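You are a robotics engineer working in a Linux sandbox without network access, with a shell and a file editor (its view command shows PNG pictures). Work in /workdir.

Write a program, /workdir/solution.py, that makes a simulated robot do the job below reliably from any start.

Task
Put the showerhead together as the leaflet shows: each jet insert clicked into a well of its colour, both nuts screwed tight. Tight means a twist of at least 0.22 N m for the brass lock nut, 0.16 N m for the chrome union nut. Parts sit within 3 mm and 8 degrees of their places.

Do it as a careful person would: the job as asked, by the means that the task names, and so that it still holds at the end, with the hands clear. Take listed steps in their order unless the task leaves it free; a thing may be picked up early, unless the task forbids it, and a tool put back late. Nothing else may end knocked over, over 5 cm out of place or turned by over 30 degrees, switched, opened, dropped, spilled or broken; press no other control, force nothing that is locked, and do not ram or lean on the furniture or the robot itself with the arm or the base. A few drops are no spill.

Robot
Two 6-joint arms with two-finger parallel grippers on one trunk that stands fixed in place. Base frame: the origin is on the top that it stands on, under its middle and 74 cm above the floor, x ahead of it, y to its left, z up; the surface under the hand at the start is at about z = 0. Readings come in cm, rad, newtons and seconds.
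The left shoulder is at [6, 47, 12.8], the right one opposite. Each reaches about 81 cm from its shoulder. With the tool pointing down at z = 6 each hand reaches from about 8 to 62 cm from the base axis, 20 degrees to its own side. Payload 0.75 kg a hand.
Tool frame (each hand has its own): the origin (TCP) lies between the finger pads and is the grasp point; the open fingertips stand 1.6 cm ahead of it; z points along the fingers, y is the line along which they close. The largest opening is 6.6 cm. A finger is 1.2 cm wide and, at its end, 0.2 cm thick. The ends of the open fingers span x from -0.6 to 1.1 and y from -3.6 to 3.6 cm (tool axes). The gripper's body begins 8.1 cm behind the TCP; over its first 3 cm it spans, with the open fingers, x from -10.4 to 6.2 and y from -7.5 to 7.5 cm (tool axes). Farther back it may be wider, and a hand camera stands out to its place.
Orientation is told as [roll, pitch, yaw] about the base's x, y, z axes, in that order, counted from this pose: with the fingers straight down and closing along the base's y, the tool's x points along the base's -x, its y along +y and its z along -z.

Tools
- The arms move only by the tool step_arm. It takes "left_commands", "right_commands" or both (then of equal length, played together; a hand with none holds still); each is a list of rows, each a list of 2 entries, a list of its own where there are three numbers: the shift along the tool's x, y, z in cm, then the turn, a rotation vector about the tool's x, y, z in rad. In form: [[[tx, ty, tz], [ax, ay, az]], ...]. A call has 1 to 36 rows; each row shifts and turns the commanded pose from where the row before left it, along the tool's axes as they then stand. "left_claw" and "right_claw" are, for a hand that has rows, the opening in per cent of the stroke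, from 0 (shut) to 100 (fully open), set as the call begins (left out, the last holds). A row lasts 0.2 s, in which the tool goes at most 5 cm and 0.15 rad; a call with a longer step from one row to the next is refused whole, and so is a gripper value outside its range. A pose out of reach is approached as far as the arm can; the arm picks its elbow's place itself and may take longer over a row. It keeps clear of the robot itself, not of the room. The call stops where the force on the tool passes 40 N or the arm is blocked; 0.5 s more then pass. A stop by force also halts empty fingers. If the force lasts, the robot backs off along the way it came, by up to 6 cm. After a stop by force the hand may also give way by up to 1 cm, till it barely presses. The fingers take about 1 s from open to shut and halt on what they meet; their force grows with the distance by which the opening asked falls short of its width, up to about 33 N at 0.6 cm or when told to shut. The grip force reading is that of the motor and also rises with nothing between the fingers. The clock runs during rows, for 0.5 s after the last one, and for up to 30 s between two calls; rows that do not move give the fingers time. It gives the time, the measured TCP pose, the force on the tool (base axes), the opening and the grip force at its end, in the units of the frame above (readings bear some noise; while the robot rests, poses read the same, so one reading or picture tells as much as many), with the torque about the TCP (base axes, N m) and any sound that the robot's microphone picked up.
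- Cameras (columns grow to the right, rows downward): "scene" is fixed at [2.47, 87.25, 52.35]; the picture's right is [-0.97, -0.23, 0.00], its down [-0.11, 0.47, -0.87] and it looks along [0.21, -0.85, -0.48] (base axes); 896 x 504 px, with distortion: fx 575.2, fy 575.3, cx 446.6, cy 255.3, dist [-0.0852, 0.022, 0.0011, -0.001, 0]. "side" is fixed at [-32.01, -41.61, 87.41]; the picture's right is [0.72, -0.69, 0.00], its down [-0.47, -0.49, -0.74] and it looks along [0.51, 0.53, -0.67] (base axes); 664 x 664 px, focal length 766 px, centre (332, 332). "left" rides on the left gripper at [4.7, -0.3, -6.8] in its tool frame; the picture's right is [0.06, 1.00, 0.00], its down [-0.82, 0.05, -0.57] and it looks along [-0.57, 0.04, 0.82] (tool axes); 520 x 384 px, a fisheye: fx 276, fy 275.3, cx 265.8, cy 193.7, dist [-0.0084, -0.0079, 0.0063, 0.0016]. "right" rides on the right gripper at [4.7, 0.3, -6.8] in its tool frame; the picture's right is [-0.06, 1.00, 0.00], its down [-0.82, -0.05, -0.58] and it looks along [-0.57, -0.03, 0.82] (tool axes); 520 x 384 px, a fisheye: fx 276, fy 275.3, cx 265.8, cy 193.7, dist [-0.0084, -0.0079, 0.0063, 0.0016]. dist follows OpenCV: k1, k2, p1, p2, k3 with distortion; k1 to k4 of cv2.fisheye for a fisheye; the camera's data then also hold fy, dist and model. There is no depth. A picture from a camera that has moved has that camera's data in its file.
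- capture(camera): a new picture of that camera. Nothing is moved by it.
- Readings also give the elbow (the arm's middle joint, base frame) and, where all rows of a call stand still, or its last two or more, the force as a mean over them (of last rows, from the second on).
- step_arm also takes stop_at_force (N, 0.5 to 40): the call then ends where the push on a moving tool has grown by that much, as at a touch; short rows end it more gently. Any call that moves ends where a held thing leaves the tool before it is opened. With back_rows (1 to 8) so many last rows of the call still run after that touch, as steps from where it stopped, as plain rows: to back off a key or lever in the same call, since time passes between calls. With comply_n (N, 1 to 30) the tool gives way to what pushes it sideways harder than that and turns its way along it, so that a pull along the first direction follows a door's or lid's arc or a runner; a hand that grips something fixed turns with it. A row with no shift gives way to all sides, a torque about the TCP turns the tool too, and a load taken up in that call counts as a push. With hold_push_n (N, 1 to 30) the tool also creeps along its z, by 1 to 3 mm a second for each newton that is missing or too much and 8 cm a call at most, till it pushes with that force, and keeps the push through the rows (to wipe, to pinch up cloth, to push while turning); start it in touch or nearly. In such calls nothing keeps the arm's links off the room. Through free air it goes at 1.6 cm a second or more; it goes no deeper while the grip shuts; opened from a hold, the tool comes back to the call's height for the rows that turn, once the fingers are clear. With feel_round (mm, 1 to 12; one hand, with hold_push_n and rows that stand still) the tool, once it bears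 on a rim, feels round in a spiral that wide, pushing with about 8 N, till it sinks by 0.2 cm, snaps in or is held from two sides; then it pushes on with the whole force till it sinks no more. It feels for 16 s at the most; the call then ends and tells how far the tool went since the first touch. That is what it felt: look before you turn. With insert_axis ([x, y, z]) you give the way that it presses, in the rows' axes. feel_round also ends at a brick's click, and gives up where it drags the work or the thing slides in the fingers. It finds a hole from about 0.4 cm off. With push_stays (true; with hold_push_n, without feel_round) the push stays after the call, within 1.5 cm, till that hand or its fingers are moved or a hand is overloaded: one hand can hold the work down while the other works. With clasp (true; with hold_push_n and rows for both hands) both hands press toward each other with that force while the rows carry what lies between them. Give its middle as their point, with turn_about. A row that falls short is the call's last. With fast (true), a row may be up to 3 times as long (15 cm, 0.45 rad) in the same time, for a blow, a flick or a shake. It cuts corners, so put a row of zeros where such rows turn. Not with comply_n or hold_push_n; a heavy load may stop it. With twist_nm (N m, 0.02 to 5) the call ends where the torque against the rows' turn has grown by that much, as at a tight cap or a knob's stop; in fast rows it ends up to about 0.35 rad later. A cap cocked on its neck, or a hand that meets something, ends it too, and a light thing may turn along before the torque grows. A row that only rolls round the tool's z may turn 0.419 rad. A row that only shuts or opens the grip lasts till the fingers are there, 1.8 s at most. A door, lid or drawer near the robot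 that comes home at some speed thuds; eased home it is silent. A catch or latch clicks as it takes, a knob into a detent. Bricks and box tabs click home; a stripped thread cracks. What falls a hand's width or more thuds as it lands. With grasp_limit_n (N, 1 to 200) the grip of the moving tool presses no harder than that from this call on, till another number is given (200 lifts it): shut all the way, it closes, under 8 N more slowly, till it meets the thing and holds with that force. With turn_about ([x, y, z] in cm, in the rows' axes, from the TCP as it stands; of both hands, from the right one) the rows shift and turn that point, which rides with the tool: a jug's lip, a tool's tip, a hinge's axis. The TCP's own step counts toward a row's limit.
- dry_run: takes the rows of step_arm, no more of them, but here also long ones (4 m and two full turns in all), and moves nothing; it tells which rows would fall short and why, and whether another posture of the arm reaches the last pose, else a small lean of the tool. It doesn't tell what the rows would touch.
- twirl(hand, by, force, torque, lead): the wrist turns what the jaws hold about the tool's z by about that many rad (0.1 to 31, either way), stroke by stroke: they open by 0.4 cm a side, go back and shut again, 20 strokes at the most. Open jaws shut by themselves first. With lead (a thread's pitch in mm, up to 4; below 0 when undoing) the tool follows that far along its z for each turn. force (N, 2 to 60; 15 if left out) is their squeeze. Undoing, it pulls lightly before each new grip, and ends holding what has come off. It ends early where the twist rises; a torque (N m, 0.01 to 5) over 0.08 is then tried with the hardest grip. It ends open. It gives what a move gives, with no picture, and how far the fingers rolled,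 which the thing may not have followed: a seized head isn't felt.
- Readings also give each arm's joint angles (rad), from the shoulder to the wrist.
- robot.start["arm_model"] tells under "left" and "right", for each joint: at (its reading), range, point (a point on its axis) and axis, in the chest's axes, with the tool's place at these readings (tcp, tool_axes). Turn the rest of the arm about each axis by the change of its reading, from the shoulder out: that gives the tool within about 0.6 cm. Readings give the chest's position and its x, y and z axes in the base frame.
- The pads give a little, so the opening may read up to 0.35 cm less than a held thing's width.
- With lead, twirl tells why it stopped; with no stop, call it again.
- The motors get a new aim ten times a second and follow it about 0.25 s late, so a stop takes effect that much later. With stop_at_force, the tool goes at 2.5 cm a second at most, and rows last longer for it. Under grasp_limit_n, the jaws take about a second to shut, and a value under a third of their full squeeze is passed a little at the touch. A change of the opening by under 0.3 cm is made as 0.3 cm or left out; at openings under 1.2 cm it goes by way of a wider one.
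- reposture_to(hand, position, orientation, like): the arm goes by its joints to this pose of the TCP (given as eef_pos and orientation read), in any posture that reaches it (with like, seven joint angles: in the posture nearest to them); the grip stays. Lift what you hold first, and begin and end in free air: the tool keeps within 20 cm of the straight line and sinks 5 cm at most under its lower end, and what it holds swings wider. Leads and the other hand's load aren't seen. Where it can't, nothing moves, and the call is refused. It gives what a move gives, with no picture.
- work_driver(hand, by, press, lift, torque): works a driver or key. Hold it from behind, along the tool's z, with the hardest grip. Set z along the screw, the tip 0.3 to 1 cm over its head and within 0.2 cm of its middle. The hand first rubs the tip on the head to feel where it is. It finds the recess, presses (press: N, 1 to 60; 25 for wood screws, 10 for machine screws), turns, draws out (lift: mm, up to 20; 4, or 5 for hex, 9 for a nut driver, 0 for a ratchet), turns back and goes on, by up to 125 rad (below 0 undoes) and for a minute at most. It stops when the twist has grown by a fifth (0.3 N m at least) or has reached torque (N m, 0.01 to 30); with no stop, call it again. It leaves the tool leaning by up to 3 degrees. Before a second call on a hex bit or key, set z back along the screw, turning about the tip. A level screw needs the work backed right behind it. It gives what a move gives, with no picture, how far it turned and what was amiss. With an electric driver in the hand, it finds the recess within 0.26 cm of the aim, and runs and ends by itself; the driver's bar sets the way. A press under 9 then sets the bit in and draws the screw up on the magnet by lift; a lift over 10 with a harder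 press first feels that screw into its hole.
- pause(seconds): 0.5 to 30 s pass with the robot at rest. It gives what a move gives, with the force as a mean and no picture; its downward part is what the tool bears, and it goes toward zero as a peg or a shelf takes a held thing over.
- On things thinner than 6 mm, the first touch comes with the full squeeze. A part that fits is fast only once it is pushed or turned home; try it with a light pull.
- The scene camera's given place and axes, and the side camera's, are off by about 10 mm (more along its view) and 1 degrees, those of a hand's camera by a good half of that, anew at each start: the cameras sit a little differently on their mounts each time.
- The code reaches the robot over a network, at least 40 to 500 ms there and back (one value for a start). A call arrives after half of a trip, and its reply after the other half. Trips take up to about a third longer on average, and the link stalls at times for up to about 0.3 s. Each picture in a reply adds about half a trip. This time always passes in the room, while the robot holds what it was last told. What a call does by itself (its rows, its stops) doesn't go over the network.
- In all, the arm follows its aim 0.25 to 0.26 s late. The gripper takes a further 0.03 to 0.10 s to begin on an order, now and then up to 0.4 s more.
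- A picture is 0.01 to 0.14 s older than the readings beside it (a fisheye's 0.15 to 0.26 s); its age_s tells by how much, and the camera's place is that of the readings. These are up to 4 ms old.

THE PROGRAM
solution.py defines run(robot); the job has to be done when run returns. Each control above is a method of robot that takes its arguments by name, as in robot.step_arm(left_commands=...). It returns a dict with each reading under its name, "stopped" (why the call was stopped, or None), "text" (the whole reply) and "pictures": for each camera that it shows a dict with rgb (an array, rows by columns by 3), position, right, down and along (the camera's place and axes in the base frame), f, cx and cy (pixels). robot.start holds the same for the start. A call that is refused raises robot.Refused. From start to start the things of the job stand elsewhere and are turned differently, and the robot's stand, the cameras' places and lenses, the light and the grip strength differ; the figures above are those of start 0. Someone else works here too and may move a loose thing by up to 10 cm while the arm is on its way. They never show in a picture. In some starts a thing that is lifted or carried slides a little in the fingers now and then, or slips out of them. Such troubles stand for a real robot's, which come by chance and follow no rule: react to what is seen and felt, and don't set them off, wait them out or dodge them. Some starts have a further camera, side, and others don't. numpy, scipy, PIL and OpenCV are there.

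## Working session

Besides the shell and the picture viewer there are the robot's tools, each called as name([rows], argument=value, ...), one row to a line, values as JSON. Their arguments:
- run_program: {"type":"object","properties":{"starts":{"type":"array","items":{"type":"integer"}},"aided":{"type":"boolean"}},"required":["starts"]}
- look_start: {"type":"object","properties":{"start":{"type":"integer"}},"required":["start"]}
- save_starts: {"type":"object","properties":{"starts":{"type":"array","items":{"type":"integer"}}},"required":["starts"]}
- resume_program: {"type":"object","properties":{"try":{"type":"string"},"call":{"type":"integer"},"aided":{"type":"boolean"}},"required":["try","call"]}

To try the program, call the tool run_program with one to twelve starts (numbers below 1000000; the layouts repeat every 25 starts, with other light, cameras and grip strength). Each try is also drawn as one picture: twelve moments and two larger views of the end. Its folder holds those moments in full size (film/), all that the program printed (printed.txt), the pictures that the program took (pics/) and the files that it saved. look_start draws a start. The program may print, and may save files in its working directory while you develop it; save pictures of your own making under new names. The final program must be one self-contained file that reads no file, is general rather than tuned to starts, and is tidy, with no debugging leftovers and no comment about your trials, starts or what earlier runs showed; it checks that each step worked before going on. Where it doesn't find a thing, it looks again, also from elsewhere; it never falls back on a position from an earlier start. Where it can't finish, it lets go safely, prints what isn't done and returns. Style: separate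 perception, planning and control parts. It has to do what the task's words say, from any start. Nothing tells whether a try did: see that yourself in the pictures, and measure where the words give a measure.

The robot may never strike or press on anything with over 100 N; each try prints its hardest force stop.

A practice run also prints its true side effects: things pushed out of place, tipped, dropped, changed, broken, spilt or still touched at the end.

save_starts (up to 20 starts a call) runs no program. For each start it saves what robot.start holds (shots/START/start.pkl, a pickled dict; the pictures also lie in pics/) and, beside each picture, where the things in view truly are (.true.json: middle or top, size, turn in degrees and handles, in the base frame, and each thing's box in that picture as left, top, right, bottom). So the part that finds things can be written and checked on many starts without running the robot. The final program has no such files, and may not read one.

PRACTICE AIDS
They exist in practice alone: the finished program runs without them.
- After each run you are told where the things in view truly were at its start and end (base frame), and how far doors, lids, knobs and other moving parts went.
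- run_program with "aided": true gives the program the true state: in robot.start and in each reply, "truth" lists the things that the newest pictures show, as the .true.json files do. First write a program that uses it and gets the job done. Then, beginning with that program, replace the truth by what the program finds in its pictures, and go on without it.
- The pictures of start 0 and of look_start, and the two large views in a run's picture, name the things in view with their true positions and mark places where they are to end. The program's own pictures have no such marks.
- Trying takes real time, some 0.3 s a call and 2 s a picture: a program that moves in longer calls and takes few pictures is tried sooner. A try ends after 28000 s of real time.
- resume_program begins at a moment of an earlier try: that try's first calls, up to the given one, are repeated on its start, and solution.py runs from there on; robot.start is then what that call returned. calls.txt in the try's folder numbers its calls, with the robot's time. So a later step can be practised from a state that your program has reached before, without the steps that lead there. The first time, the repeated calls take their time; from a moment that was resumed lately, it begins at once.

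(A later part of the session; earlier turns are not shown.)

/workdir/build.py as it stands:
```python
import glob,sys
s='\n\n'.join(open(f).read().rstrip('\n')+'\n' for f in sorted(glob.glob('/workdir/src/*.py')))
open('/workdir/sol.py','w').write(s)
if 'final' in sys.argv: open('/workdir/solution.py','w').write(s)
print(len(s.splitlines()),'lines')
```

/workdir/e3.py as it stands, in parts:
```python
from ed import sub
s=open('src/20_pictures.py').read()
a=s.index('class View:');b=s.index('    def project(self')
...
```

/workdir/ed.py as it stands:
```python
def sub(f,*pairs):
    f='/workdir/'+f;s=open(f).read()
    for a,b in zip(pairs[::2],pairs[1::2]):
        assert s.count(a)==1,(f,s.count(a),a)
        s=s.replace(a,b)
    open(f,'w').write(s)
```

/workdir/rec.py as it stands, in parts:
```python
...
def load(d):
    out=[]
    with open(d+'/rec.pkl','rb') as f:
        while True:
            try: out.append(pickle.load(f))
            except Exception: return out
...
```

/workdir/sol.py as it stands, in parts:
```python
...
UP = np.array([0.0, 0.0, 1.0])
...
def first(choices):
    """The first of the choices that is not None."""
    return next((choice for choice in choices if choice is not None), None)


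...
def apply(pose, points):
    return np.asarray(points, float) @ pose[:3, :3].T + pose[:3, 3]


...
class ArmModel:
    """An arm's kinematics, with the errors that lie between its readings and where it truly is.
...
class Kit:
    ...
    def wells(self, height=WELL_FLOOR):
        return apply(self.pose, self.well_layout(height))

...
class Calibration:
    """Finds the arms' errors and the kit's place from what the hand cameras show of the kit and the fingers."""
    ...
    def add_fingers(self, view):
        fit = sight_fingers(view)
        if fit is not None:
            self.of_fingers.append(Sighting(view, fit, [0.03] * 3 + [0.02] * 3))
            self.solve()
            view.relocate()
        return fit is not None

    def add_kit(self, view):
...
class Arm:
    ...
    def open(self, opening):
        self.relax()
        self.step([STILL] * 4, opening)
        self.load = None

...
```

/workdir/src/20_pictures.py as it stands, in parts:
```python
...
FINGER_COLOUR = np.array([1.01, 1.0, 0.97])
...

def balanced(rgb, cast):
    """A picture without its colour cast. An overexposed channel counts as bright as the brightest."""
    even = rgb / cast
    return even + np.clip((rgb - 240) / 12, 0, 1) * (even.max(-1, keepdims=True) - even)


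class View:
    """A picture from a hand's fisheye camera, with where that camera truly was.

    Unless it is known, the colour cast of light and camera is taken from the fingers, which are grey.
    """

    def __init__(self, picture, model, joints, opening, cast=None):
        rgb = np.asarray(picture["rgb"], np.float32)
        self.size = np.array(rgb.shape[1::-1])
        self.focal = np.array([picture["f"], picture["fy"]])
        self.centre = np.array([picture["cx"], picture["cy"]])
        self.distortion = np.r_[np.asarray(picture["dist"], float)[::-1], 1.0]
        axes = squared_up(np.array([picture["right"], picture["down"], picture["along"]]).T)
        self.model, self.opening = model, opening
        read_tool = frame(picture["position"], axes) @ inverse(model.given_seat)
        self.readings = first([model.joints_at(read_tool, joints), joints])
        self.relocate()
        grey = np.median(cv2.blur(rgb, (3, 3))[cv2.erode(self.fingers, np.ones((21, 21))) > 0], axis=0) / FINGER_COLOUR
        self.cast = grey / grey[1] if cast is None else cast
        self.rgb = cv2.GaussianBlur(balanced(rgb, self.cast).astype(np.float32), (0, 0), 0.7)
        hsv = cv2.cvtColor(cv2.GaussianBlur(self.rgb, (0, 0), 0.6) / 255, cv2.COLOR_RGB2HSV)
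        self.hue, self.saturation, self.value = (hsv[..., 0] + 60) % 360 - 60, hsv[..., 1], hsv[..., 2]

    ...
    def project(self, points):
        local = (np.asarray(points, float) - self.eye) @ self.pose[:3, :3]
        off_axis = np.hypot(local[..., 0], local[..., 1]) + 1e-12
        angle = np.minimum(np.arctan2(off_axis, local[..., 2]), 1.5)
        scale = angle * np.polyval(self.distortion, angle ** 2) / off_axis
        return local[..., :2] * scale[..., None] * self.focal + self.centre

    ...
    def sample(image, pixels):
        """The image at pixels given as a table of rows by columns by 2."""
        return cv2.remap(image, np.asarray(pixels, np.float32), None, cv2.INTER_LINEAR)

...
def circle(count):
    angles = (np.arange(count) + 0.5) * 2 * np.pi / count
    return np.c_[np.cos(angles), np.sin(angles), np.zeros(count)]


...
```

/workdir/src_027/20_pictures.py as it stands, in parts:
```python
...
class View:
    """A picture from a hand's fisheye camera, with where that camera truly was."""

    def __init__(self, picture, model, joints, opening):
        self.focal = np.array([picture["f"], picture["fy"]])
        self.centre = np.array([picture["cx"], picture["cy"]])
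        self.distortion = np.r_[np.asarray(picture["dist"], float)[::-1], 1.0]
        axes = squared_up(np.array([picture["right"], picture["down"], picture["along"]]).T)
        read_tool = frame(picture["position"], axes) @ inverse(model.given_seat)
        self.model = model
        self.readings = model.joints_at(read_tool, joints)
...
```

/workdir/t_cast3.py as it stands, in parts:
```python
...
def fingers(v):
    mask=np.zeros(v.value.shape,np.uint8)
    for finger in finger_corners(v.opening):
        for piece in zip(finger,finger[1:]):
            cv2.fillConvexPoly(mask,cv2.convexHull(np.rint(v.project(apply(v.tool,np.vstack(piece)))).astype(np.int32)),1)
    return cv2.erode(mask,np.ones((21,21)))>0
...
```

View /workdir/v/a.png

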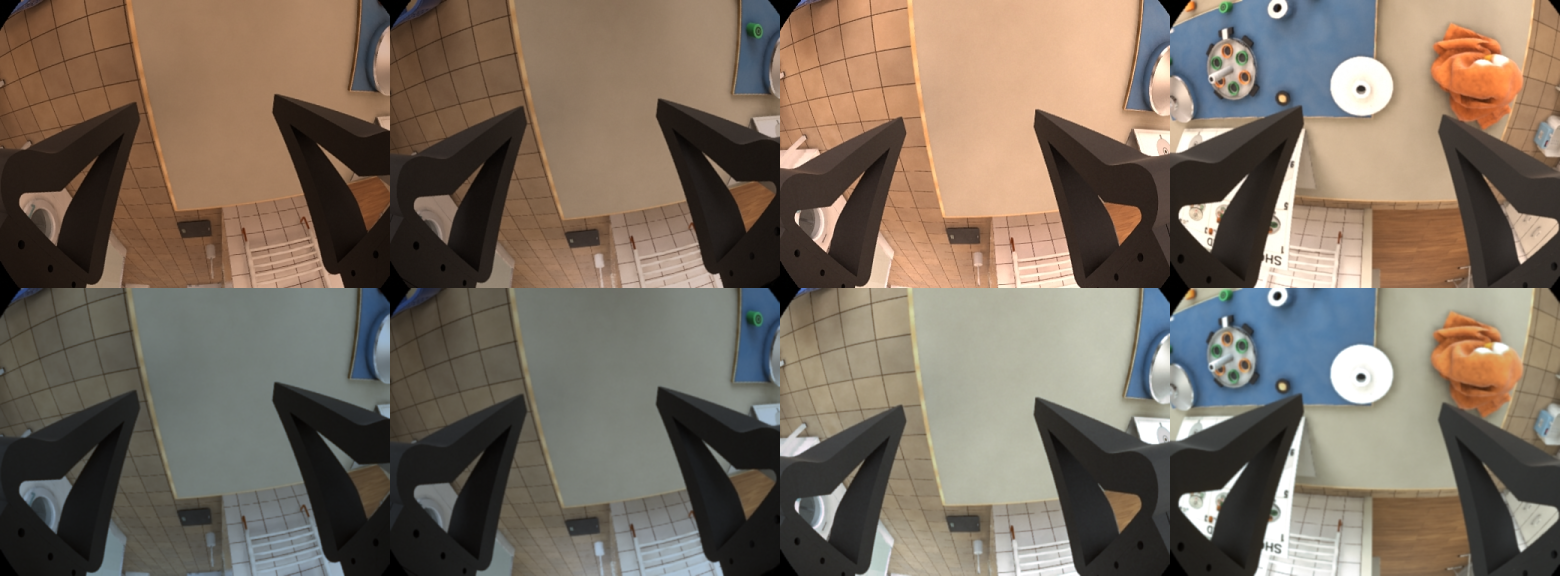

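```bash
cd /workdir && python3 - <<'EOF'
from ed import sub
sub('src/20_pictures.py',
"""        grey = np.median(cv2.blur(rgb, (3, 3))[cv2.erode(self.fingers, np.ones((21, 21))) > 0], axis=0) / FINGER_COLOUR
        self.cast = grey / grey[1] if cast is None else cast
""","""        self.cast = colour_cast(rgb, self.fingers) if cast is None else cast
""",
'''    """A picture from a hand's fisheye camera, with where that camera truly was.

    Unless it is known, the colour cast of light and camera is taken from the fingers, which are grey.
    """
''','''    """A picture from a hand's fisheye camera, with where that camera truly was."""
''',
'''def balanced(rgb, cast):''','''def colour_cast(rgb, fingers):
    """How light and camera tint a picture, told by the grey fingers. Dark as they are, they show it overly much."""
    grey = np.median(cv2.blur(rgb, (3, 3))[cv2.erode(fingers, np.ones((21, 21))) > 0], axis=0) / FINGER_COLOUR
    return (grey / grey[1]) ** 0.8


def balanced(rgb, cast):''')
EOF
python3 build.py && cat > t_cast4.py <<'EOF'
import pickle,numpy as np
from sol import *
np.set_printoptions(precision=2,suppress=True,linewidth=200)
D=pickle.load(open('/tmp/first.pkl','rb'));T={0:[],1:[]}
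for (d,side),(st,vs) in D.items():
    if side!='left': continue
    m=ArmModel(st,side);p,j,o=vs[0];v=View(p,m,j,o);c=Calibration();ok=c.add_fingers(v) and c.add_kit(v)
    if not ok: print('no kit',d);continue
    for k,w in enumerate((View(p,m,j,o,np.ones(3)),v)):
        row=[]
        for col in ('green','orange'):
            P=np.vstack([wl+1.3*circle(24) for wl,cc in zip(c.kit.wells(1.8),c.kit.colours) if cc==col]);px=w.project(P)[None]
            row+=[np.median(w.sample(w.hue,px)),np.median(w.sample(w.saturation,px))]
        px=w.project(apply(c.kit.pose,10.5*circle(40)+UP*.9))[None];row+=[np.median(w.sample(w.hue,px)),np.median(w.sample(w.saturation,px))]
        T[k].append(row)
    if '118' in d: print(d,np.array(T[0][-1]),np.array(T[1][-1]))
for k in T: print(k,len(T[k]));print(np.percentile(T[k],[0,10,50,90,100],axis=0))
EOF
timeout 550 python3 t_cast4.py
```

```text
2286 lines
028_start118 [ 88.59   0.37  23.18   0.66 212.97   0.21] [125.17   0.32  27.89   0.53 212.03   0.42]
0 46
[[ 88.59   0.31  22.42   0.51 205.53   0.21]
 [117.27   0.33  24.07   0.55 208.38   0.37]
 [129.35   0.36  25.81   0.61 211.11   0.43]
 [140.07   0.41  27.25   0.65 214.18   0.48]
 [144.4    0.45  29.     0.68 214.87   0.52]]
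1 46
[[122.2    0.32  24.36   0.53 209.08   0.39]
 [124.65   0.33  24.84   0.56 209.66   0.41]
 [127.84   0.36  25.84   0.61 210.41   0.42]
 [130.34   0.39  27.04   0.64 211.41   0.44]
 [132.24   0.42  27.89   0.67 212.03   0.45]]
```

```bash
cd /workdir && cat lg.sh; for d in runs/028_*; do echo "== $d"; grep -n -E "NOT SEATED|return_to|press_with|stopped|out of reach|thud|TROUBLE|would" $d/out.txt | cut -c1-190 | head -20; done
```

```text
#!/bin/bash
# lg.sh run 'from-pattern' lines
awk -v pat="$2" '$0~pat{p=1} p' /workdir/runs/$1/out.txt | grep -v 'next_look' | sed 's/  */ /g; s/ snaps[0-9]*//' | cut -c1-${4:-170} | head -${3:-30}
== runs/028_start101
111:[335 t610]   step -> stopped in row 6 (right hand): the held thing left the tool; the commanded pose is now the measured one foot[ 38.97 -11.48   4.36] F[-0.2  0.8 -1.6] o0.0
112:[335 t610]   take TROUBLE the back shell slipped out of the fingers
164:[514 t974]  step -> stopped in row 10 (left hand): the torque grew by the amount asked; the commanded pose is now the measured one tip[34.18 10.39  7.66] F[ 0.5  1.3 -0.2] o3.6
194:[608 t1177]   step -> stopped in row 7 (left hand): the held thing left the tool; the commanded pose is now the measured one foot[31.29 45.65  5.05] F[-0.4 -0.6 -2. ] o0.0
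195:[608 t1177]   take TROUBLE the brass swivel slipped out of the fingers
224:[681 t1332]   step -> heard: thud | stopped in row 7 (left hand): the held thing left the tool; the commanded pose is now the measured one foot[23.3  23.5  16.12] F[ 0.  -0.2 -1.8] o0.0
225:[681 t1332]   put_on TROUBLE the chrome union nut slipped out of the fingers
228:[686 t1332]  find -> NOT SEATED None
230:[690 t1332]  find -> NOT SEATED None
232:[694 t1332]  find -> NOT SEATED None
268:[819 t1628]  step -> stopped in row 5 (left hand): the torque grew by the amount asked; the commanded pose is now the measured one tip[33.78  9.44 10.36] F[0.5 0.5 0.1] o3.6
== runs/028_start106
49:[158 t306]  find -> NOT SEATED None
167:[531 t1114]  step -> stopped in row 11 (left hand): the torque grew by the amount asked; the commanded pose is now the measured one tip[33.61  9.73  7.98] F[-0.7  0.7 -1.2] o3.59
195:[608 t1283]   step -> stopped in row 11 (left hand): the held thing left the tool; the commanded pose is now the measured one foot[33.32 47.03  4.65] F[-1.5  1.1 -0.8] o0.0
196:[608 t1283]   put_down TROUBLE the brass swivel slipped out of the fingers
248:[778 t1678]  step -> stopped in row 9 (left hand): the torque grew by the amount asked; the commanded pose is now the measured one tip[34.26 10.09  9.99] F[ 0.9 -0.7  0.1] o3.59
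== runs/028_start108
178:[555 t1189]  step -> stopped in row 12 (left hand): the torque grew by the amount asked; the commanded pose is now the measured one tip[35.24  9.96  7.64] F[0.8 0.3 0.5] o3.59
225:[723 t1564]  step -> stopped in row 13 (left hand): the torque grew by the amount asked; the commanded pose is now the measured one tip[35.26 10.04 10.21] F[ 0.9 -0.4 -0.3] o3.66
== runs/028_start110
134:[414 t750]   take TROUBLE it is not where it was
166:[520 t1015]  step -> stopped in row 10 (left hand): the torque grew by the amount asked; the commanded pose is now the measured one tip[34.12  9.93  7.71] F[-0.5  1.4  0.2] o3.6
215:[699 t1369]  step -> stopped in row 9 (left hand): the torque grew by the amount asked; the commanded pose is now the measured one tip[34.01  9.95 10.03] F[-1.6  0.6 -1.1] o3.58
== runs/028_start111
53:[160 t297]   take TROUBLE it is not where it was
175:[547 t1154]  step -> stopped in row 11 (left hand): the torque grew by the amount asked; the commanded pose is now the measured one tip[34.44  9.8   7.85] F[-0.1  0.   0.4] o3.62
223:[717 t1525]  step -> stopped in row 11 (left hand): the torque grew by the amount asked; the commanded pose is now the measured one tip[34.42  9.87 10.18] F[ 0.   2.  -3.1] o3.58
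== runs/028_start112
157:[480 t887]   take TROUBLE it is not where it was
178:[553 t1082]  step -> stopped in row 12 (left hand): the torque grew by the amount asked; the commanded pose is now the measured one tip[34.6  10.09  7.55] F[-0.4  2.1 -0.6] o3.6
248:[793 t1574]  step -> stopped in row 9 (left hand): the torque grew by the amount asked; the commanded pose is now the measured one tip[34.28 10.13 10.06] F[-0.1  1.1  0. ] o3.6
== runs/028_start114
15:[63 t0]   take TROUBLE it is not where it was
195:[628 t1253]  step -> stopped in row 13 (left hand): the torque grew by the amount asked; the commanded pose is now the measured one tip[34.4  10.3   7.76] F[-1.   2.1 -2.9] o3.7
250:[818 t1631]  step -> stopped in row 10 (left hand): the torque grew by the amount asked; the commanded pose is now the measured one tip[34.37 10.12 10.09] F[-0.1  0.6 -0.4] o3.61
== runs/028_start117
56:[168 t325]   step -> stopped in row 6 (left hand): the held thing left the tool; the commanded pose is now the measured one foot[13.33 -1.08  5.07] F[ 0.4 -0.7  0. ] o0.0 snapped
57:[168 t325]   put_on TROUBLE the orange jet insert slipped out of the fingers
60:[173 t325]  find -> NOT SEATED None
62:[178 t325]  find -> NOT SEATED None
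64:[182 t325]  find -> NOT SEATED None
70:[194 t325]   take TROUBLE it is not where it was
195:[597 t1194]  step -> stopped in row 12 (left hand): the torque grew by the amount asked; the commanded pose is now the measured one tip[34.74 10.29  7.72] F[-0.7  2.3  0.1] o3.59
243:[768 t1534]  step -> stopped in row 9 (left hand): the torque grew by the amount asked; the commanded pose is now the measured one tip[34.78 10.29 10.27] F[-1.   1.8 -0.1] o3.67
== runs/028_start118
11:[27 t0]  calibrate TROUBLE the left hand's camera does not show the face plate
12:[27 t0]  prepare TROUBLE the left hand's camera does not show the face plate
== runs/028_start120
186:[579 t1370]  step -> stopped in row 11 (left hand): the torque grew by the amount asked; the commanded pose is now the measured one tip[34.31 10.12  7.73] F[-0.5  1.7 -0.6] o3.7
207:[643 t1502]   step -> stopped in row 4 (left hand): the held thing left the tool; the commanded pose is now the measured one foot[28.24 36.96  9.41] F[-0.2 -0.1 -1.7] o0.0
208:[643 t1502]   put_on TROUBLE the red strainer slipped out of the fingers
211:[649 t1502]  find -> NOT SEATED None
213:[653 t1502]  find -> NOT SEATED None
215:[657 t1502]  find -> NOT SEATED None
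258:[810 t1910]  step -> stopped in row 9 (left hand): the torque grew by the amount asked; the commanded pose is now the measured one tip[34.26 10.03 10.08] F[-0.3  2.4 -0.8] o3.6
== runs/028_start122
177:[569 t1050]  step -> stopped in row 11 (left hand): the torque grew by the amount asked; the commanded pose is now the measured one tip[34.78  9.72  7.66] F[-0.7  1.2 -0.6] o3.59
227:[736 t1378]  step -> stopped in row 9 (left hand): the torque grew by the amount asked; the commanded pose is now the measured one tip[34.77  9.74 10.2 ] F[0.6 0.4 0.6] o3.59
== runs/028_start123
95:[291 t601]   step -> stopped in row 5 (right hand): the held thing left the tool; the commanded pose is now the measured one foot[ 26.73 -19.3    4.34] F[-0.4  0.6 -1.3] o0.0
96:[291 t601]   take TROUBLE the green jet insert slipped out of the fingers
129:[383 t785]   step -> stopped in row 14 (right hand): the held thing left the tool; the commanded pose is now the measured one foot[21.11 -8.16  3.69] F[-0.3 -2.1  0.2] o0.0
130:[383 t785]   put_down TROUBLE the green jet insert slipped out of the fingers
216:[671 t1402]  step -> stopped in row 10 (left hand): the torque grew by the amount asked; the commanded pose is now the measured one tip[34.03 10.13  7.61] F[-1.6  1.1 -2.6] o3.6
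270:[850 t1787]  step -> stopped in row 7 (left hand): the torque grew by the amount asked; the commanded pose is now the measured one tip[33.51  9.48 10.18] F[-0.7  0.4 -1.8] o3.6
```

```bash
cd /workdir && sed -n 42,53p runs/028_start106/out.txt | sed 's/  */ /g' | cut -c1-200; echo; sed -n 186,212p runs/028_start106/out.txt | sed 's/  */ /g' | cut -c1-200; echo; sed -n 189,222p runs/028_start101/out.txt | sed 's/  */ /g' | cut -c1-200;  echo; sed -n 122,140p runs/028_start123/out.txt | sed 's/  */ /g' | cut -c1-200; grep -h "tighten" runs/028_*/out.txt | awk '{print $5,$6,$7,$8,$9,$10}' | sort | uniq -c | sort -k5,5 -k7,7 | head -40
```

```text
[142 t292] settle -> [-0.03 0.07 0.15]
[146 t301] lower -> True foot[38.28 10.03 1.43] F[ 0.2 -0.2 4.81] o2.27
[147 t301] fit_held -> [ 0.33 -0.03 2.52] sl0.2 => [ 0.3 -0.03 2.55] sl-0.4 share0.68 err[-0.3 0.14 -0.14] T0
[148 t303] push -> 17.0 foot[38.26 10.03 1.38] F[ 1.16 -1. 14.39] o2.27
[149 t306] step -> heard: snap foot[38.22 10.06 1.28] F[ 2.47 -2.6 18.38] o2.27 snapped
[149 t306] push -> 23.39 foot[38.22 10.06 1.28] F[ 2.47 -2.6 18.38] o2.27 snapped
[158 t306] sight -> <fit [38.44 9.72 0.76] t4.0 share0.55> err[-0.09 -0.22 -0.69] T0
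[158 t306] find -> NOT SEATED None
[162 t306] sight -> <fit [38.28 10.13 1.29] t0.7 share0.94> err[-0.23 0.13 -0.16] T0
[162 t306] measure -> True [33.94 10.1 -0.12] yaw0.4
[162 t306] take <green jet insert [27.54 -0.87 1.82] t0 h-170 s0.96 d13 err[-0.36 0.13 -0.08] T0><grasp c0.0 L slant-0 tilt0 yaw-66>
[165 t306] inspect -> <green jet insert [27.56 -0.9 1.8 ] t0 h52 s0.93 d12 err[-0.34 0.1 -0.1 ] T0>

[593 t1210] sight -> <fit [33.92 9.99 9.19] t1.2 share0.97> err[-0.19 0.1 -0.12] T0
[593 t1210] measure -> True [33.92 9.97 -0.16] yaw0.3
[593 t1210] look_closely <brass swivel [34.38 47.44 0.91] t96 h88 s0.84 d31 err[-0.22 0.34 -0.19] T98>
[596 t1210] inspect -> <brass swivel [34.34 47.28 0.81] t97 h87 s0.93 d15 err[-0.26 0.18 -0.29] T98>
[596 t1210] take <brass swivel [34.34 47.28 0.81] t97 h87 s0.93 d15 err[-0.26 0.18 -0.29] T98><grasp c7.2 L slant90 tilt7 yaw87>
[599 t1210] inspect -> <brass swivel [34.35 47.32 0.83] t97 h87 s0.80 d12 err[-0.25 0.22 -0.27] T98>
[603 t1271] shut -> tip[34.24 46.29 0.36] F[0.68 0.41 2.52] o2.21
[606 t1271] fit_held -> [1.63 0.01 1.08] sl89.9 => [1.61 0. 0.96] sl90.0 share0.55 err[-0.15 0.23 -0.17] T97
[606 t1271] put_down foot[34.3 45.25 4.7 ] F[-0.3 -0.4 -1.8] o2.21
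[608 t1283] step -> stopped in row 11 (left hand): the held thing left the tool; the commanded pose is now the measured one foot[33.32 47.03 4.65] F[-1.5 1.1 -0.8] o0.0
[608 t1283] put_down TROUBLE the brass swivel slipped out of the fingers
brass swivel: the brass swivel slipped out of the fingers
[608 t1283] next_look -> (left, [34.79 40.11 0.8 ]) missing 1
[611 t1283] look_closely <brass swivel [39.89 45.91 0.83] t99 h169 s0.91 d28 err[-0.11 0.31 -0.27] T98>
[614 t1283] inspect -> <brass swivel [39.82 45.83 0.84] t97 h169 s0.94 d15 err[-0.18 0.23 -0.26] T98>
[614 t1283] take <brass swivel [39.82 45.83 0.84] t97 h169 s0.94 d15 err[-0.18 0.23 -0.26] T98><grasp c7.3 L slant-90 tilt7 yaw-11>
[617 t1283] inspect -> <brass swivel [39.8 45.86 0.86] t97 h169 s0.88 d11 err[-0.2 0.26 -0.24] T98>
[621 t1314] shut -> tip[40.78 45.6 0.44] F[ 0.1 -0.16 5.06] o2.21
[624 t1314] fit_held -> [-1. 0. 1.08] sl-90.0 => [-0.93 -0.03 1.06] sl-89.6 share0.77 err[-0.24 0.12 -0.14] T98
[624 t1314] put_down foot[41.9 45.5 4.64] F[ 0.5 -0.4 -2. ] o2.21
[627 t1314] fit_held -> [-0.93 -0.03 1.06] sl-89.6 => [-0.92 -0.02 1.05] sl-89.7 share0.73 err[-0.25 0.12 -0.22] T99
[632 t1336] lower -> True foot[43.42 39.83 2.06] F[0.35 0.11 7.89] o2.21
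[639 t1336] inspect -> <brass swivel [42. 38.28 1.68] t98 h-135 s0.93 d17 err[-0.2 0.18 -0.32] T98>
[639 t1336] look_closely <brass swivel [42. 38.28 1.68] t98 h-135 s0.93 d17 err[-0.2 0.18 -0.32] T98>
[642 t1336] inspect -> <brass swivel [42.05 38.27 1.7 ] t98 h-136 s0.87 d15 err[-0.15 0.17 -0.3 ] T98>
[642 t1336] take <brass swivel [42.05 38.27 1.7 ] t98 h-136 s0.87 d15 err[-0.15 0.17 -0.3 ] T98><grasp c5.8 L slant54 tilt44 yaw-136>
[645 t1336] inspect -> <brass swivel [42.04 38.22 1.59] t99 h-136 s0.87 d13 err[-0.16 0.12 -0.41] T98>

[596 t1125] look_closely <brass swivel [29.85 44.08 1.03] t97 h-127 s0.94 d17 err[-0.45 0.08 -0.07] T98>
[599 t1125] inspect -> <brass swivel [29.85 44.1 1.1 ] t97 h-127 s0.92 d14 err[-0.45 0.1 0. ] T98>
[599 t1125] take <brass swivel [29.85 44.1 1.1 ] t97 h-127 s0.92 d14 err[-0.45 0.1 0. ] T98><grasp c5.8 L slant-54 tilt43 yaw53>
[602 t1125] inspect -> <brass swivel [29.83 44.12 1.19] t98 h-127 s0.92 d12 err[-0.47 0.12 0.09] T98>
[606 t1174] shut -> tip[30.6 45.02 0.91] F[ 0.12 -1.19 2.19] o2.2
[608 t1177] step -> stopped in row 7 (left hand): the held thing left the tool; the commanded pose is now the measured one foot[31.29 45.65 5.05] F[-0.4 -0.6 -2. ] o0.0
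[608 t1177] take TROUBLE the brass swivel slipped out of the fingers
brass swivel: the brass swivel slipped out of the fingers
[608 t1177] next_look -> (left, [28.85 40.12 1.01]) missing 1
[611 t1177] look_closely <brass swivel [31.42 46.15 0.99] t98 h-126 s0.90 d27 err[-0.38 0.15 -0.11] T98>
[614 t1177] inspect -> <brass swivel [31.39 46.07 1.14] t98 h-126 s0.94 d14 err[-0.41 0.07 0.04] T98>
[614 t1177] take <brass swivel [31.39 46.07 1.14] t98 h-126 s0.94 d14 err[-0.41 0.07 0.04] T98><grasp c5.8 L slant54 tilt44 yaw-126>
[617 t1177] inspect -> <brass swivel [31.43 46.17 1.09] t98 h-126 s0.85 d13 err[-0.37 0.17 -0.01] T98>
[621 t1226] shut -> tip[32.07 47.24 0.89] F[-0.55 0.13 2.2 ] o2.2
[624 t1226] fit_held -> [1.34 0. 1.92] sl53.8 => [ 1.4 -0.02 1.76] sl53.7 share0.76 err[-0.43 0.12 0.1 ] T97
[624 t1226] put_down foot[32.61 47.82 5.08] F[ 0.4 -0.3 -1.9] o2.2
[628 t1226] fit_held -> [ 1.4 -0.02 1.76] sl53.7 => [ 1.41 -0.01 1.72] sl53.3 share0.79 err[-0.5 0.08 0.08] T16
[632 t1248] lower -> True foot[32.38 45.79 0.45] F[-0.53 -1.22 4.42] o2.2
[639 t1248] inspect -> <brass swivel [31.81 45.57 2.27] t0 h-147 s0.88 d16 err[-0.49 0.07 0.07] T0>
[639 t1248] take <brass swivel [31.81 45.57 2.27] t0 h-147 s0.88 d16 err[-0.49 0.07 0.07] T0><grasp c0.0 L slant-0 tilt0 yaw-3>
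[642 t1248] inspect -> <brass swivel [31.8 45.55 2.42] t0 h90 s0.97 d12 err[-0.5 0.05 0.22] T0>
[646 t1270] shut -> tip[31.74 45.47 2.79] F[ 0.52 -0.06 5.3 ] o1.45
[649 t1270] fit_held -> [ 0.24 -0.01 4.21] sl-0.1 => [ 0.28 -0. 4.24] sl0.3 share0.85 err[-0.45 0.1 0.1 ] T0
[649 t1270] put_on brass swivel P[33.97 10.17 9.67]
[652 t1270] fit_held -> [ 0.28 -0. 4.24] sl0.3 => [ 0.28 -0.01 4.24] sl0.4 share0.65 err[-0.2 0.16 0.09] T1
[655 t1286] settle -> [0.04 0.04 0.12]
[660 t1296] lower -> True foot[34.06 10.05 9.66] F[-0.24 0.26 11.49] o1.45
[661 t1296] fit_held -> [ 0.28 -0.01 4.24] sl0.4 => [0.33 0. 4.22] sl1.2 share0.65 err[-0.23 0.18 0.07] T0
[670 t1296] sight -> <fit [33.99 10.11 9.67] t0.3 share0.77> err[-0.3 0.2 0.07] T0
[670 t1296] measure -> True [33.98 10.14 0.13] yaw0.2
[670 t1296] take <chrome union nut [23.06 23.58 2.64] t0 h7 s0.89 d29 err[-0.34 0.08 0.14] T0><grasp c0.0 L slant-0 tilt0 yaw-54>
[673 t1296] inspect -> <chrome union nut [23.1 23.62 2.57] t0 h-79 s0.75 d12 err[-0.3 0.12 0.07] T0>
[677 t1326] shut -> tip[23.06 23.61 2.13] F[ 0.16 -0.94 3.6 ] o3.68
[680 t1326] fit_held -> [ 0.3 -0. 2.81] sl0.1 => [0.17 0.01 2.81] sl-1.6 share0.60 err[-0.23 -0.02 0.05] T0

[370 t735] sight -> <fit [31.64 13.72 1.45] t0.2 share0.95> err[-0.46 0.12 -0. ] T0
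[370 t735] measure -> True [33.8 9.99 0.01] yaw-0.0
[370 t735] take <green jet insert [ 18.31 -17.23 1.46] t30 h-180 s0.93 d14 err[-0.09 0.07 0.06] T30><grasp c3.2 R slant-0 tilt30 yaw165>
[375 t735] inspect -> <green jet insert [ 18.33 -17.32 1.4 ] t30 h-179 s0.89 d12 err[-0.07 -0.02 0. ] T30>
[379 t777] shut -> tip[ 18.33 -17.39 1.36] F[-0.34 -0.54 1.94] o2.25
[382 t777] fit_held -> [0.27 0. 2.58] sl0.2 => [ 0.36 -0.01 2.52] sl-0.0 share0.88 err[-0.01 0.03 -0. ] T30
[382 t777] put_down foot[ 18.75 -17.45 4.07] F[ 0.6 -0.5 -1.8] o2.25
[383 t785] step -> stopped in row 14 (right hand): the held thing left the tool; the commanded pose is now the measured one foot[21.11 -8.16 3.69] F[-0.3 -2.1 0.2] o0.0
[383 t785] put_down TROUBLE the green jet insert slipped out of the fingers
green jet insert: the green jet insert slipped out of the fingers
[383 t785] next_look -> (right, [22.96 -7.94 0.94]) missing 3
[386 t785] look_closely <green jet insert [ 23.07 -10.53 2.09] t90 h2 s0.92 d25 err[-0.13 0.07 -0.01] T90>
[389 t785] inspect -> <green jet insert [ 23.09 -10.53 2.1 ] t89 h2 s0.91 d16 err[-0.11 0.07 0. ] T90>
[389 t785] take <green jet insert [ 23.09 -10.53 2.1 ] t89 h2 s0.91 d16 err[-0.11 0.07 0. ] T90><grasp c5.1 R slant62 tilt27 yaw2>
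[392 t785] inspect -> <green jet insert [ 23.06 -10.53 2.08] t92 h1 s0.94 d13 err[-0.14 0.07 -0.02] T90>
[398 t822] shut -> tip[ 22.96 -10.62 1.73] F[1.25 1.34 0. ] o2.25
[401 t822] fit_held -> [ 1.23 -0. 1.67] sl61.7 => [ 1.25 -0. 1.68] sl61.1 share1.00 err[-0.16 0.08 -0.04] T90
[401 t822] put_down foot[ 21.99 -10.74 5.59] F[ 0.3 -0.9 -0.4] o2.25
[404 t822] fit_held -> [ 1.25 -0. 1.68] sl61.1 => [1.22 0.01 1.66] sl60.5 share0.95 err[-0.24 0.1 0.05] T26
      1 free 0.03 goal 0.25 got 0.25
      3 free 0.04 goal 0.25 got 0.25
      1 free 0.05 goal 0.25 got 0.26
      2 free 0.04 goal 0.25 got 0.26
      1 free 0.04 goal 0.25 got 0.27
      1 free 0.03 goal 0.25 got 0.28
      1 free 0.04 goal 0.25 got 0.28
      1 free 0.03 goal 0.25 got 0.29
      1 free 0.03 goal 0.34 got 0.35
      2 free 0.04 goal 0.34 got 0.35
      2 free 0.05 goal 0.34 got 0.35
      1 free 0.04 goal 0.34 got 0.36
      2 free 0.04 goal 0.34 got 0.37
      1 free 0.04 goal 0.34 got 0.39
      1 free 0.04 goal 0.34 got 0.41
      1 free 0.04 goal 0.34 got 0.42
```

```bash
cd /workdir && cat x_cont.py; sed -n 178,184p runs/028_start108/out.txt | sed 's/  */ /g' | cut -c1-200; sed -n 225,232p runs/028_start108/out.txt | sed 's/  */ /g' | cut -c1-200; python3 - <<'EOF'
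import rec
L=rec.load('runs/028_start108')
for n in list(range(556,584))+list(range(735,750)):
    name,kw,r=L[n]
    t=[x for x in r.get('truth',[]) if 'nut' in x['name']]
    print(n,name,len(kw.get('left_commands',[])),kw.get('left_claw'),r.get('left_torque'),r.get('left_gripper_width'),[(x['name'][-9:],{k:v for k,v in x.items() if k in('turn','yaw','turned','turn_deg')}) for x in t])
print(t[0] if t else L[747][2].get('truth'))
EOF
```

```text
import sys; sys.path.insert(0,'/workdir'); sys.dont_write_bytecode=True
import tracer,snapio,rec,sol
from tracer import *
def main(robot):
    R[0]=robot;A=snapio.load(robot,'018_start1_369');a=A.builder
    A.plate_in_doubt=False
    for x in A.arms: x.offsets=[];x.step([STILL]*2);x.look()
    a.shut(200);GRIPS[STRAINER]=GRIPS[STRAINER]._replace(force=200)
    build(A);A.finish()
run=rec.wrap(main)
[555 t1189] step -> stopped in row 12 (left hand): the torque grew by the amount asked; the commanded pose is now the measured one tip[35.24 9.96 7.64] F[0.8 0.3 0.5] o3.59
[555 t1189] turn_nut -> False [0.03 0.08 0.05 0.07] tip[35.24 9.96 7.64] F[0.8 0.3 0.5] o3.59 j6 -2.20
[559 t1189] sight -> <fit [34.92 10.06 7.13] t1.3 share0.59> err[ 0.64 0.08 -0.07] T0
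[561 t1204] shut -> tip[34.89 9.72 7.8 ] F[-2.17 2.87 0.06] o3.63
[565 t1208] tighten -> free 0.04 goal 0.34 got 0.36 tip[34.92 9.66 7.8 ] F[-2.2 1.3 2.8] o3.63 j6 2.31
[574 t1208] sight -> <fit [34.94 9.95 7.25] t0.5 share0.68> err[ 0.55 -0.06 0.05] T0
[574 t1208] measure -> True [34.95 9.94 0.05] yaw-0.5
[723 t1564] step -> stopped in row 13 (left hand): the torque grew by the amount asked; the commanded pose is now the measured one tip[35.26 10.04 10.21] F[ 0.9 -0.4 -0.3] o3.66
[723 t1564] turn_nut -> False [0.04 0.03 0.05 0.06] tip[35.26 10.04 10.21] F[ 0.9 -0.4 -0.3] o3.66 j6 -2.26
[728 t1564] sight -> <fit [34.96 10.03 8.9 ] t0.9 share0.57> err[0.58 0.02 0. ] T0
[730 t1581] shut -> tip[34.96 9.76 10.06] F[-2.46 2.82 -0.19] o3.66
[739 t1590] tighten -> free 0.04 goal 0.25 got 0.25 tip[34.87 9.7 10.05] F[-1. -1.3 4. ] o3.59 j6 2.09
[748 t1590] sight -> <fit [35.03 9.95 8.94] t0.4 share0.62> err[ 0.62 -0.04 0.04] T0
[748 t1590] measure -> False [34.97 9.95 0.08] yaw-0.5
The showerhead is put together.
556 step_arm 2 None [0.05, 0.09, -0.09] 3.59 [(' lock nut', {'yaw': 46.0}), ('union nut', {'yaw': 180.0})]
557 step_arm 4 74.09090909090908 [0.04, 0.06, 0.02] 4.88 [(' lock nut', {'yaw': 46.0}), ('union nut', {'yaw': 180.0})]
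558 step_arm 36 None [-0.02, 0.0, 0.01] 4.88 [(' lock nut', {'yaw': 46.0}), ('union nut', {'yaw': 180.0})]
559 capture 0 None None None [(' lock nut', {'yaw': 46.0}), ('union nut', {'yaw': 180.0})]
560 step_arm 4 None [-0.05, -0.04, 0.01] 4.88 [(' lock nut', {'yaw': 46.0}), ('union nut', {'yaw': 180.0})]
561 step_arm 7 0.0 [-0.03, 0.01, 0.02] 3.63 [(' lock nut', {'yaw': 46.0}), ('union nut', {'yaw': 180.0})]
562 step_arm 1 None [-0.09, -0.01, 0.23] 3.63 [(' lock nut', {'yaw': 46.0}), ('union nut', {'yaw': 180.0})]
563 step_arm 1 None [0.1, 0.24, 0.31] 3.63 [(' lock nut', {'yaw': 44.0}), ('union nut', {'yaw': 180.0})]
564 step_arm 1 None [0.01, -0.05, 0.32] 3.63 [(' lock nut', {'yaw': 42.0}), ('union nut', {'yaw': 180.0})]
565 step_arm 1 None [0.06, 0.14, 0.4] 3.63 [(' lock nut', {'yaw': 40.0}), ('union nut', {'yaw': 180.0})]
566 step_arm 2 None [-0.01, -0.05, 0.07] 3.63 [(' lock nut', {'yaw': 40.0}), ('union nut', {'yaw': 180.0})]
567 step_arm 4 74.6969696969697 [0.01, 0.1, -0.02] 4.92 [(' lock nut', {'yaw': 40.0}), ('union nut', {'yaw': 180.0})]
568 step_arm 4 None [-0.01, -0.01, 0.06] 4.92 [(' lock nut', {'yaw': 40.0}), ('union nut', {'yaw': 180.0})]
569 step_arm 7 None [-0.04, -0.03, 0.02] 4.92 [(' lock nut', {'yaw': 40.0}), ('union nut', {'yaw': 180.0})]
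570 step_arm 6 100.0 [-0.09, 0.01, -0.01] 6.59 [(' lock nut', {'yaw': 40.0}), ('union nut', {'yaw': 180.0})]
571 step_arm 17 100.0 [0.01, 0.05, 0.01] 6.59 [(' lock nut', {'yaw': 40.0}), ('union nut', {'yaw': 180.0})]
572 capture 0 None None None [(' lock nut', {'yaw': 40.0}), ('union nut', {'yaw': 180.0})]
573 step_arm 20 100.0 [0.06, 0.0, -0.04] 6.59 [(' lock nut', {'yaw': 40.0}), ('union nut', {'yaw': 180.0})]
574 capture 0 None None None [(' lock nut', {'yaw': 40.0}), ('union nut', {'yaw': 180.0})]
575 step_arm 11 43.93939393939395 [-0.04, -0.04, 0.0] 2.89 [(' lock nut', {'yaw': 40.0}), ('union nut', {'yaw': 180.0})]
576 step_arm 8 43.93939393939395 [0.08, 0.02, -0.04] 2.89 [(' lock nut', {'yaw': 40.0}), ('union nut', {'yaw': 180.0})]
577 capture 0 None None None [(' lock nut', {'yaw': 40.0}), ('union nut', {'yaw': 180.0})]
578 step_arm 5 None [0.04, 0.04, 0.03] 2.89 [(' lock nut', {'yaw': 40.0}), ('union nut', {'yaw': 180.0})]
579 step_arm 5 None [0.01, 0.06, 0.03] 2.89 [(' lock nut', {'yaw': 40.0}), ('union nut', {'yaw': 180.0})]
580 step_arm 5 None [0.01, -0.02, 0.01] 2.89 [(' lock nut', {'yaw': 40.0}), ('union nut', {'yaw': 180.0})]
581 step_arm 7 0.0 [-0.07, -0.05, 0.02] 1.18 [(' lock nut', {'yaw': 40.0}), ('union nut', {'yaw': 180.0})]
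582 step_arm 4 None [-0.03, -0.04, 0.0] 1.18 [(' lock nut', {'yaw': 40.0}), ('union nut', {'yaw': 180.0})]
583 step_arm 7 None [-0.03, -0.03, -0.03] 1.18 [(' lock nut', {'yaw': 40.0}), ('union nut', {'yaw': 180.0})]
735 step_arm 1 None [-0.01, 0.02, 0.24] 3.59 [(' lock nut', {'yaw': 39.0}), ('union nut', {'yaw': 150.0})]
736 step_arm 1 None [0.06, 0.1, 0.21] 3.59 [(' lock nut', {'yaw': 39.0}), ('union nut', {'yaw': 148.0})]
737 step_arm 1 None [0.09, 0.08, 0.24] 3.59 [(' lock nut', {'yaw': 38.0}), ('union nut', {'yaw': 146.0})]
738 step_arm 1 None [0.03, 0.09, 0.28] 3.59 [(' lock nut', {'yaw': 37.0}), ('union nut', {'yaw': 144.0})]
739 step_arm 1 None [0.11, 0.1, 0.28] 3.59 [(' lock nut', {'yaw': 37.0}), ('union nut', {'yaw': 142.0})]
740 step_arm 2 None [0.0, 0.04, 0.04] 3.59 [(' lock nut', {'yaw': 37.0}), ('union nut', {'yaw': 142.0})]
741 step_arm 4 74.09090909090908 [0.04, -0.02, -0.01] 4.88 [(' lock nut', {'yaw': 37.0}), ('union nut', {'yaw': 142.0})]
742 step_arm 4 None [-0.06, -0.04, 0.03] 4.88 [(' lock nut', {'yaw': 37.0}), ('union nut', {'yaw': 142.0})]
743 step_arm 7 None [-0.08, -0.02, 0.02] 4.88 [(' lock nut', {'yaw': 37.0}), ('union nut', {'yaw': 142.0})]
744 step_arm 6 100.0 [-0.06, -0.02, 0.04] 6.59 [(' lock nut', {'yaw': 37.0}), ('union nut', {'yaw': 142.0})]
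745 step_arm 15 100.0 [0.04, 0.02, 0.02] 6.59 [(' lock nut', {'yaw': 37.0}), ('union nut', {'yaw': 142.0})]
746 capture 0 None None None [(' lock nut', {'yaw': 37.0}), ('union nut', {'yaw': 142.0})]
747 step_arm 20 100.0 [0.01, -0.02, 0.01] 6.59 [(' lock nut', {'yaw': 37.0}), ('union nut', {'yaw': 142.0})]
748 capture 0 None None None [(' lock nut', {'yaw': 37.0}), ('union nut', {'yaw': 142.0})]
749 step_arm 5 None [-0.07, -0.01, 0.0] 6.59 [(' lock nut', {'yaw': 37.0}), ('union nut', {'yaw': 142.0})]
{'name': 'brass lock nut', 'centre': [34.4, 10.0, 8.5], 'size': [3.8, 3.8, 2.6], 'yaw': 37.0, 'tilt': 0, 'foot_top_z': [7.2, 9.8]}
```

```bash
cd /workdir && cat > t_tight.py <<'EOF'
import rec,glob,numpy as np,re,sys
np.set_printoptions(precision=2,suppress=True,linewidth=200)
free=[]
for d in sorted(sum((glob.glob(f'runs/{r}_*') for r in sys.argv[1:]),[])):
    ends=[(int(l.split()[0][1:]),float(l.split('free ')[1].split()[0])) for l in open(d+'/out.txt') if 'tighten ->' in l]
    if not ends: continue
    L=rec.load(d);o=[]
    for n,f in ends:
        k=n
        while L[k][0]=='step_arm' and len(L[k][1]['left_commands'])==1: k-=1
        tq=np.array([L[i][2]['left_torque'][2] for i in range(k+1,n+1)])-f
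        o.append(f"{len(tq):2d} {tq[-6:]}")
        free+=[L[i][2]['left_torque'][2] for i in range(n-60,n) if L[i][0]=='step_arm' and len(L[i][1]['left_commands'])>8 and L[i][1].get('twist_nm') and not L[i][2]['stopped']]
    print(d[5:],' | '.join(o))
print(np.mean(free),np.std(free))
EOF
timeout 550 python3 t_tight.py 027 028
```

```text
027_start53  6 [0.17 0.18 0.27 0.16 0.32 0.39] |  7 [0.02 0.12 0.16 0.18 0.17 0.25]
027_start54 10 [0.17 0.17 0.23 0.27 0.33 0.35] |  6 [0.14 0.21 0.22 0.18 0.24 0.3 ]
027_start57 13 [0.   0.04 0.16 0.28 0.32 0.37] |  7 [0.16 0.18 0.2  0.23 0.24 0.26]
027_start63  5 [0.16 0.23 0.24 0.29 0.34] |  9 [0.16 0.21 0.19 0.22 0.21 0.28]
027_start75 11 [0.12 0.1  0.05 0.18 0.32 0.35] |  8 [0.11 0.18 0.15 0.18 0.17 0.28]
027_start77 12 [ 0.15  0.09 -0.03  0.14  0.29  0.39] | 12 [0.18 0.21 0.21 0.19 0.25 0.28]
027_start80 13 [ 0.1   0.06 -0.03  0.04  0.22  0.37]
027_start84  5 [0.2  0.25 0.31 0.31 0.42] |  5 [0.1  0.16 0.19 0.19 0.25]
027_start91 13 [0.18 0.12 0.07 0.18 0.27 0.37] | 10 [0.23 0.23 0.24 0.24 0.24 0.29]
027_start95  5 [0.16 0.24 0.31 0.32 0.41] | 13 [0.22 0.21 0.22 0.23 0.24 0.26]
027_start96 10 [0.19 0.22 0.23 0.28 0.31 0.35] |  5 [0.09 0.22 0.21 0.24 0.27]
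027_start99 10 [0.22 0.2  0.25 0.27 0.3  0.35] |  7 [0.15 0.18 0.2  0.22 0.24 0.27]
028_start101  8 [0.05 0.17 0.17 0.26 0.3  0.38] | 10 [0.17 0.21 0.23 0.22 0.24 0.29]
028_start106 13 [0.08 0.06 0.01 0.15 0.28 0.35] |  5 [0.04 0.13 0.16 0.14 0.25]
028_start108  4 [0.19 0.27 0.28 0.36] |  9 [0.15 0.2  0.17 0.2  0.24 0.24]
028_start110 13 [0.23 0.24 0.26 0.31 0.32 0.42] |  6 [0.12 0.22 0.21 0.24 0.22 0.27]
028_start111  7 [0.04 0.04 0.14 0.18 0.3  0.35] |  3 [0.14 0.22 0.28]
028_start112 12 [0.17 0.11 0.02 0.16 0.23 0.36] | 12 [0.06 0.07 0.2  0.22 0.24 0.25]
028_start114  7 [0.03 0.22 0.29 0.31 0.34 0.39] |  6 [0.15 0.23 0.24 0.25 0.24 0.29]
028_start117 11 [0.19 0.16 0.11 0.28 0.33 0.41] |  7 [0.18 0.22 0.21 0.23 0.24 0.26]
028_start120  5 [0.07 0.21 0.29 0.33 0.36] |  5 [0.2  0.22 0.25 0.24 0.26]
028_start122  4 [0.21 0.24 0.27 0.35] |  5 [0.08 0.13 0.17 0.2  0.25]
028_start123 11 [0.   0.05 0.15 0.28 0.29 0.36] | 13 [0.23 0.22 0.24 0.24 0.22 0.26]
0.04033546325878594 0.021360647011732396
```

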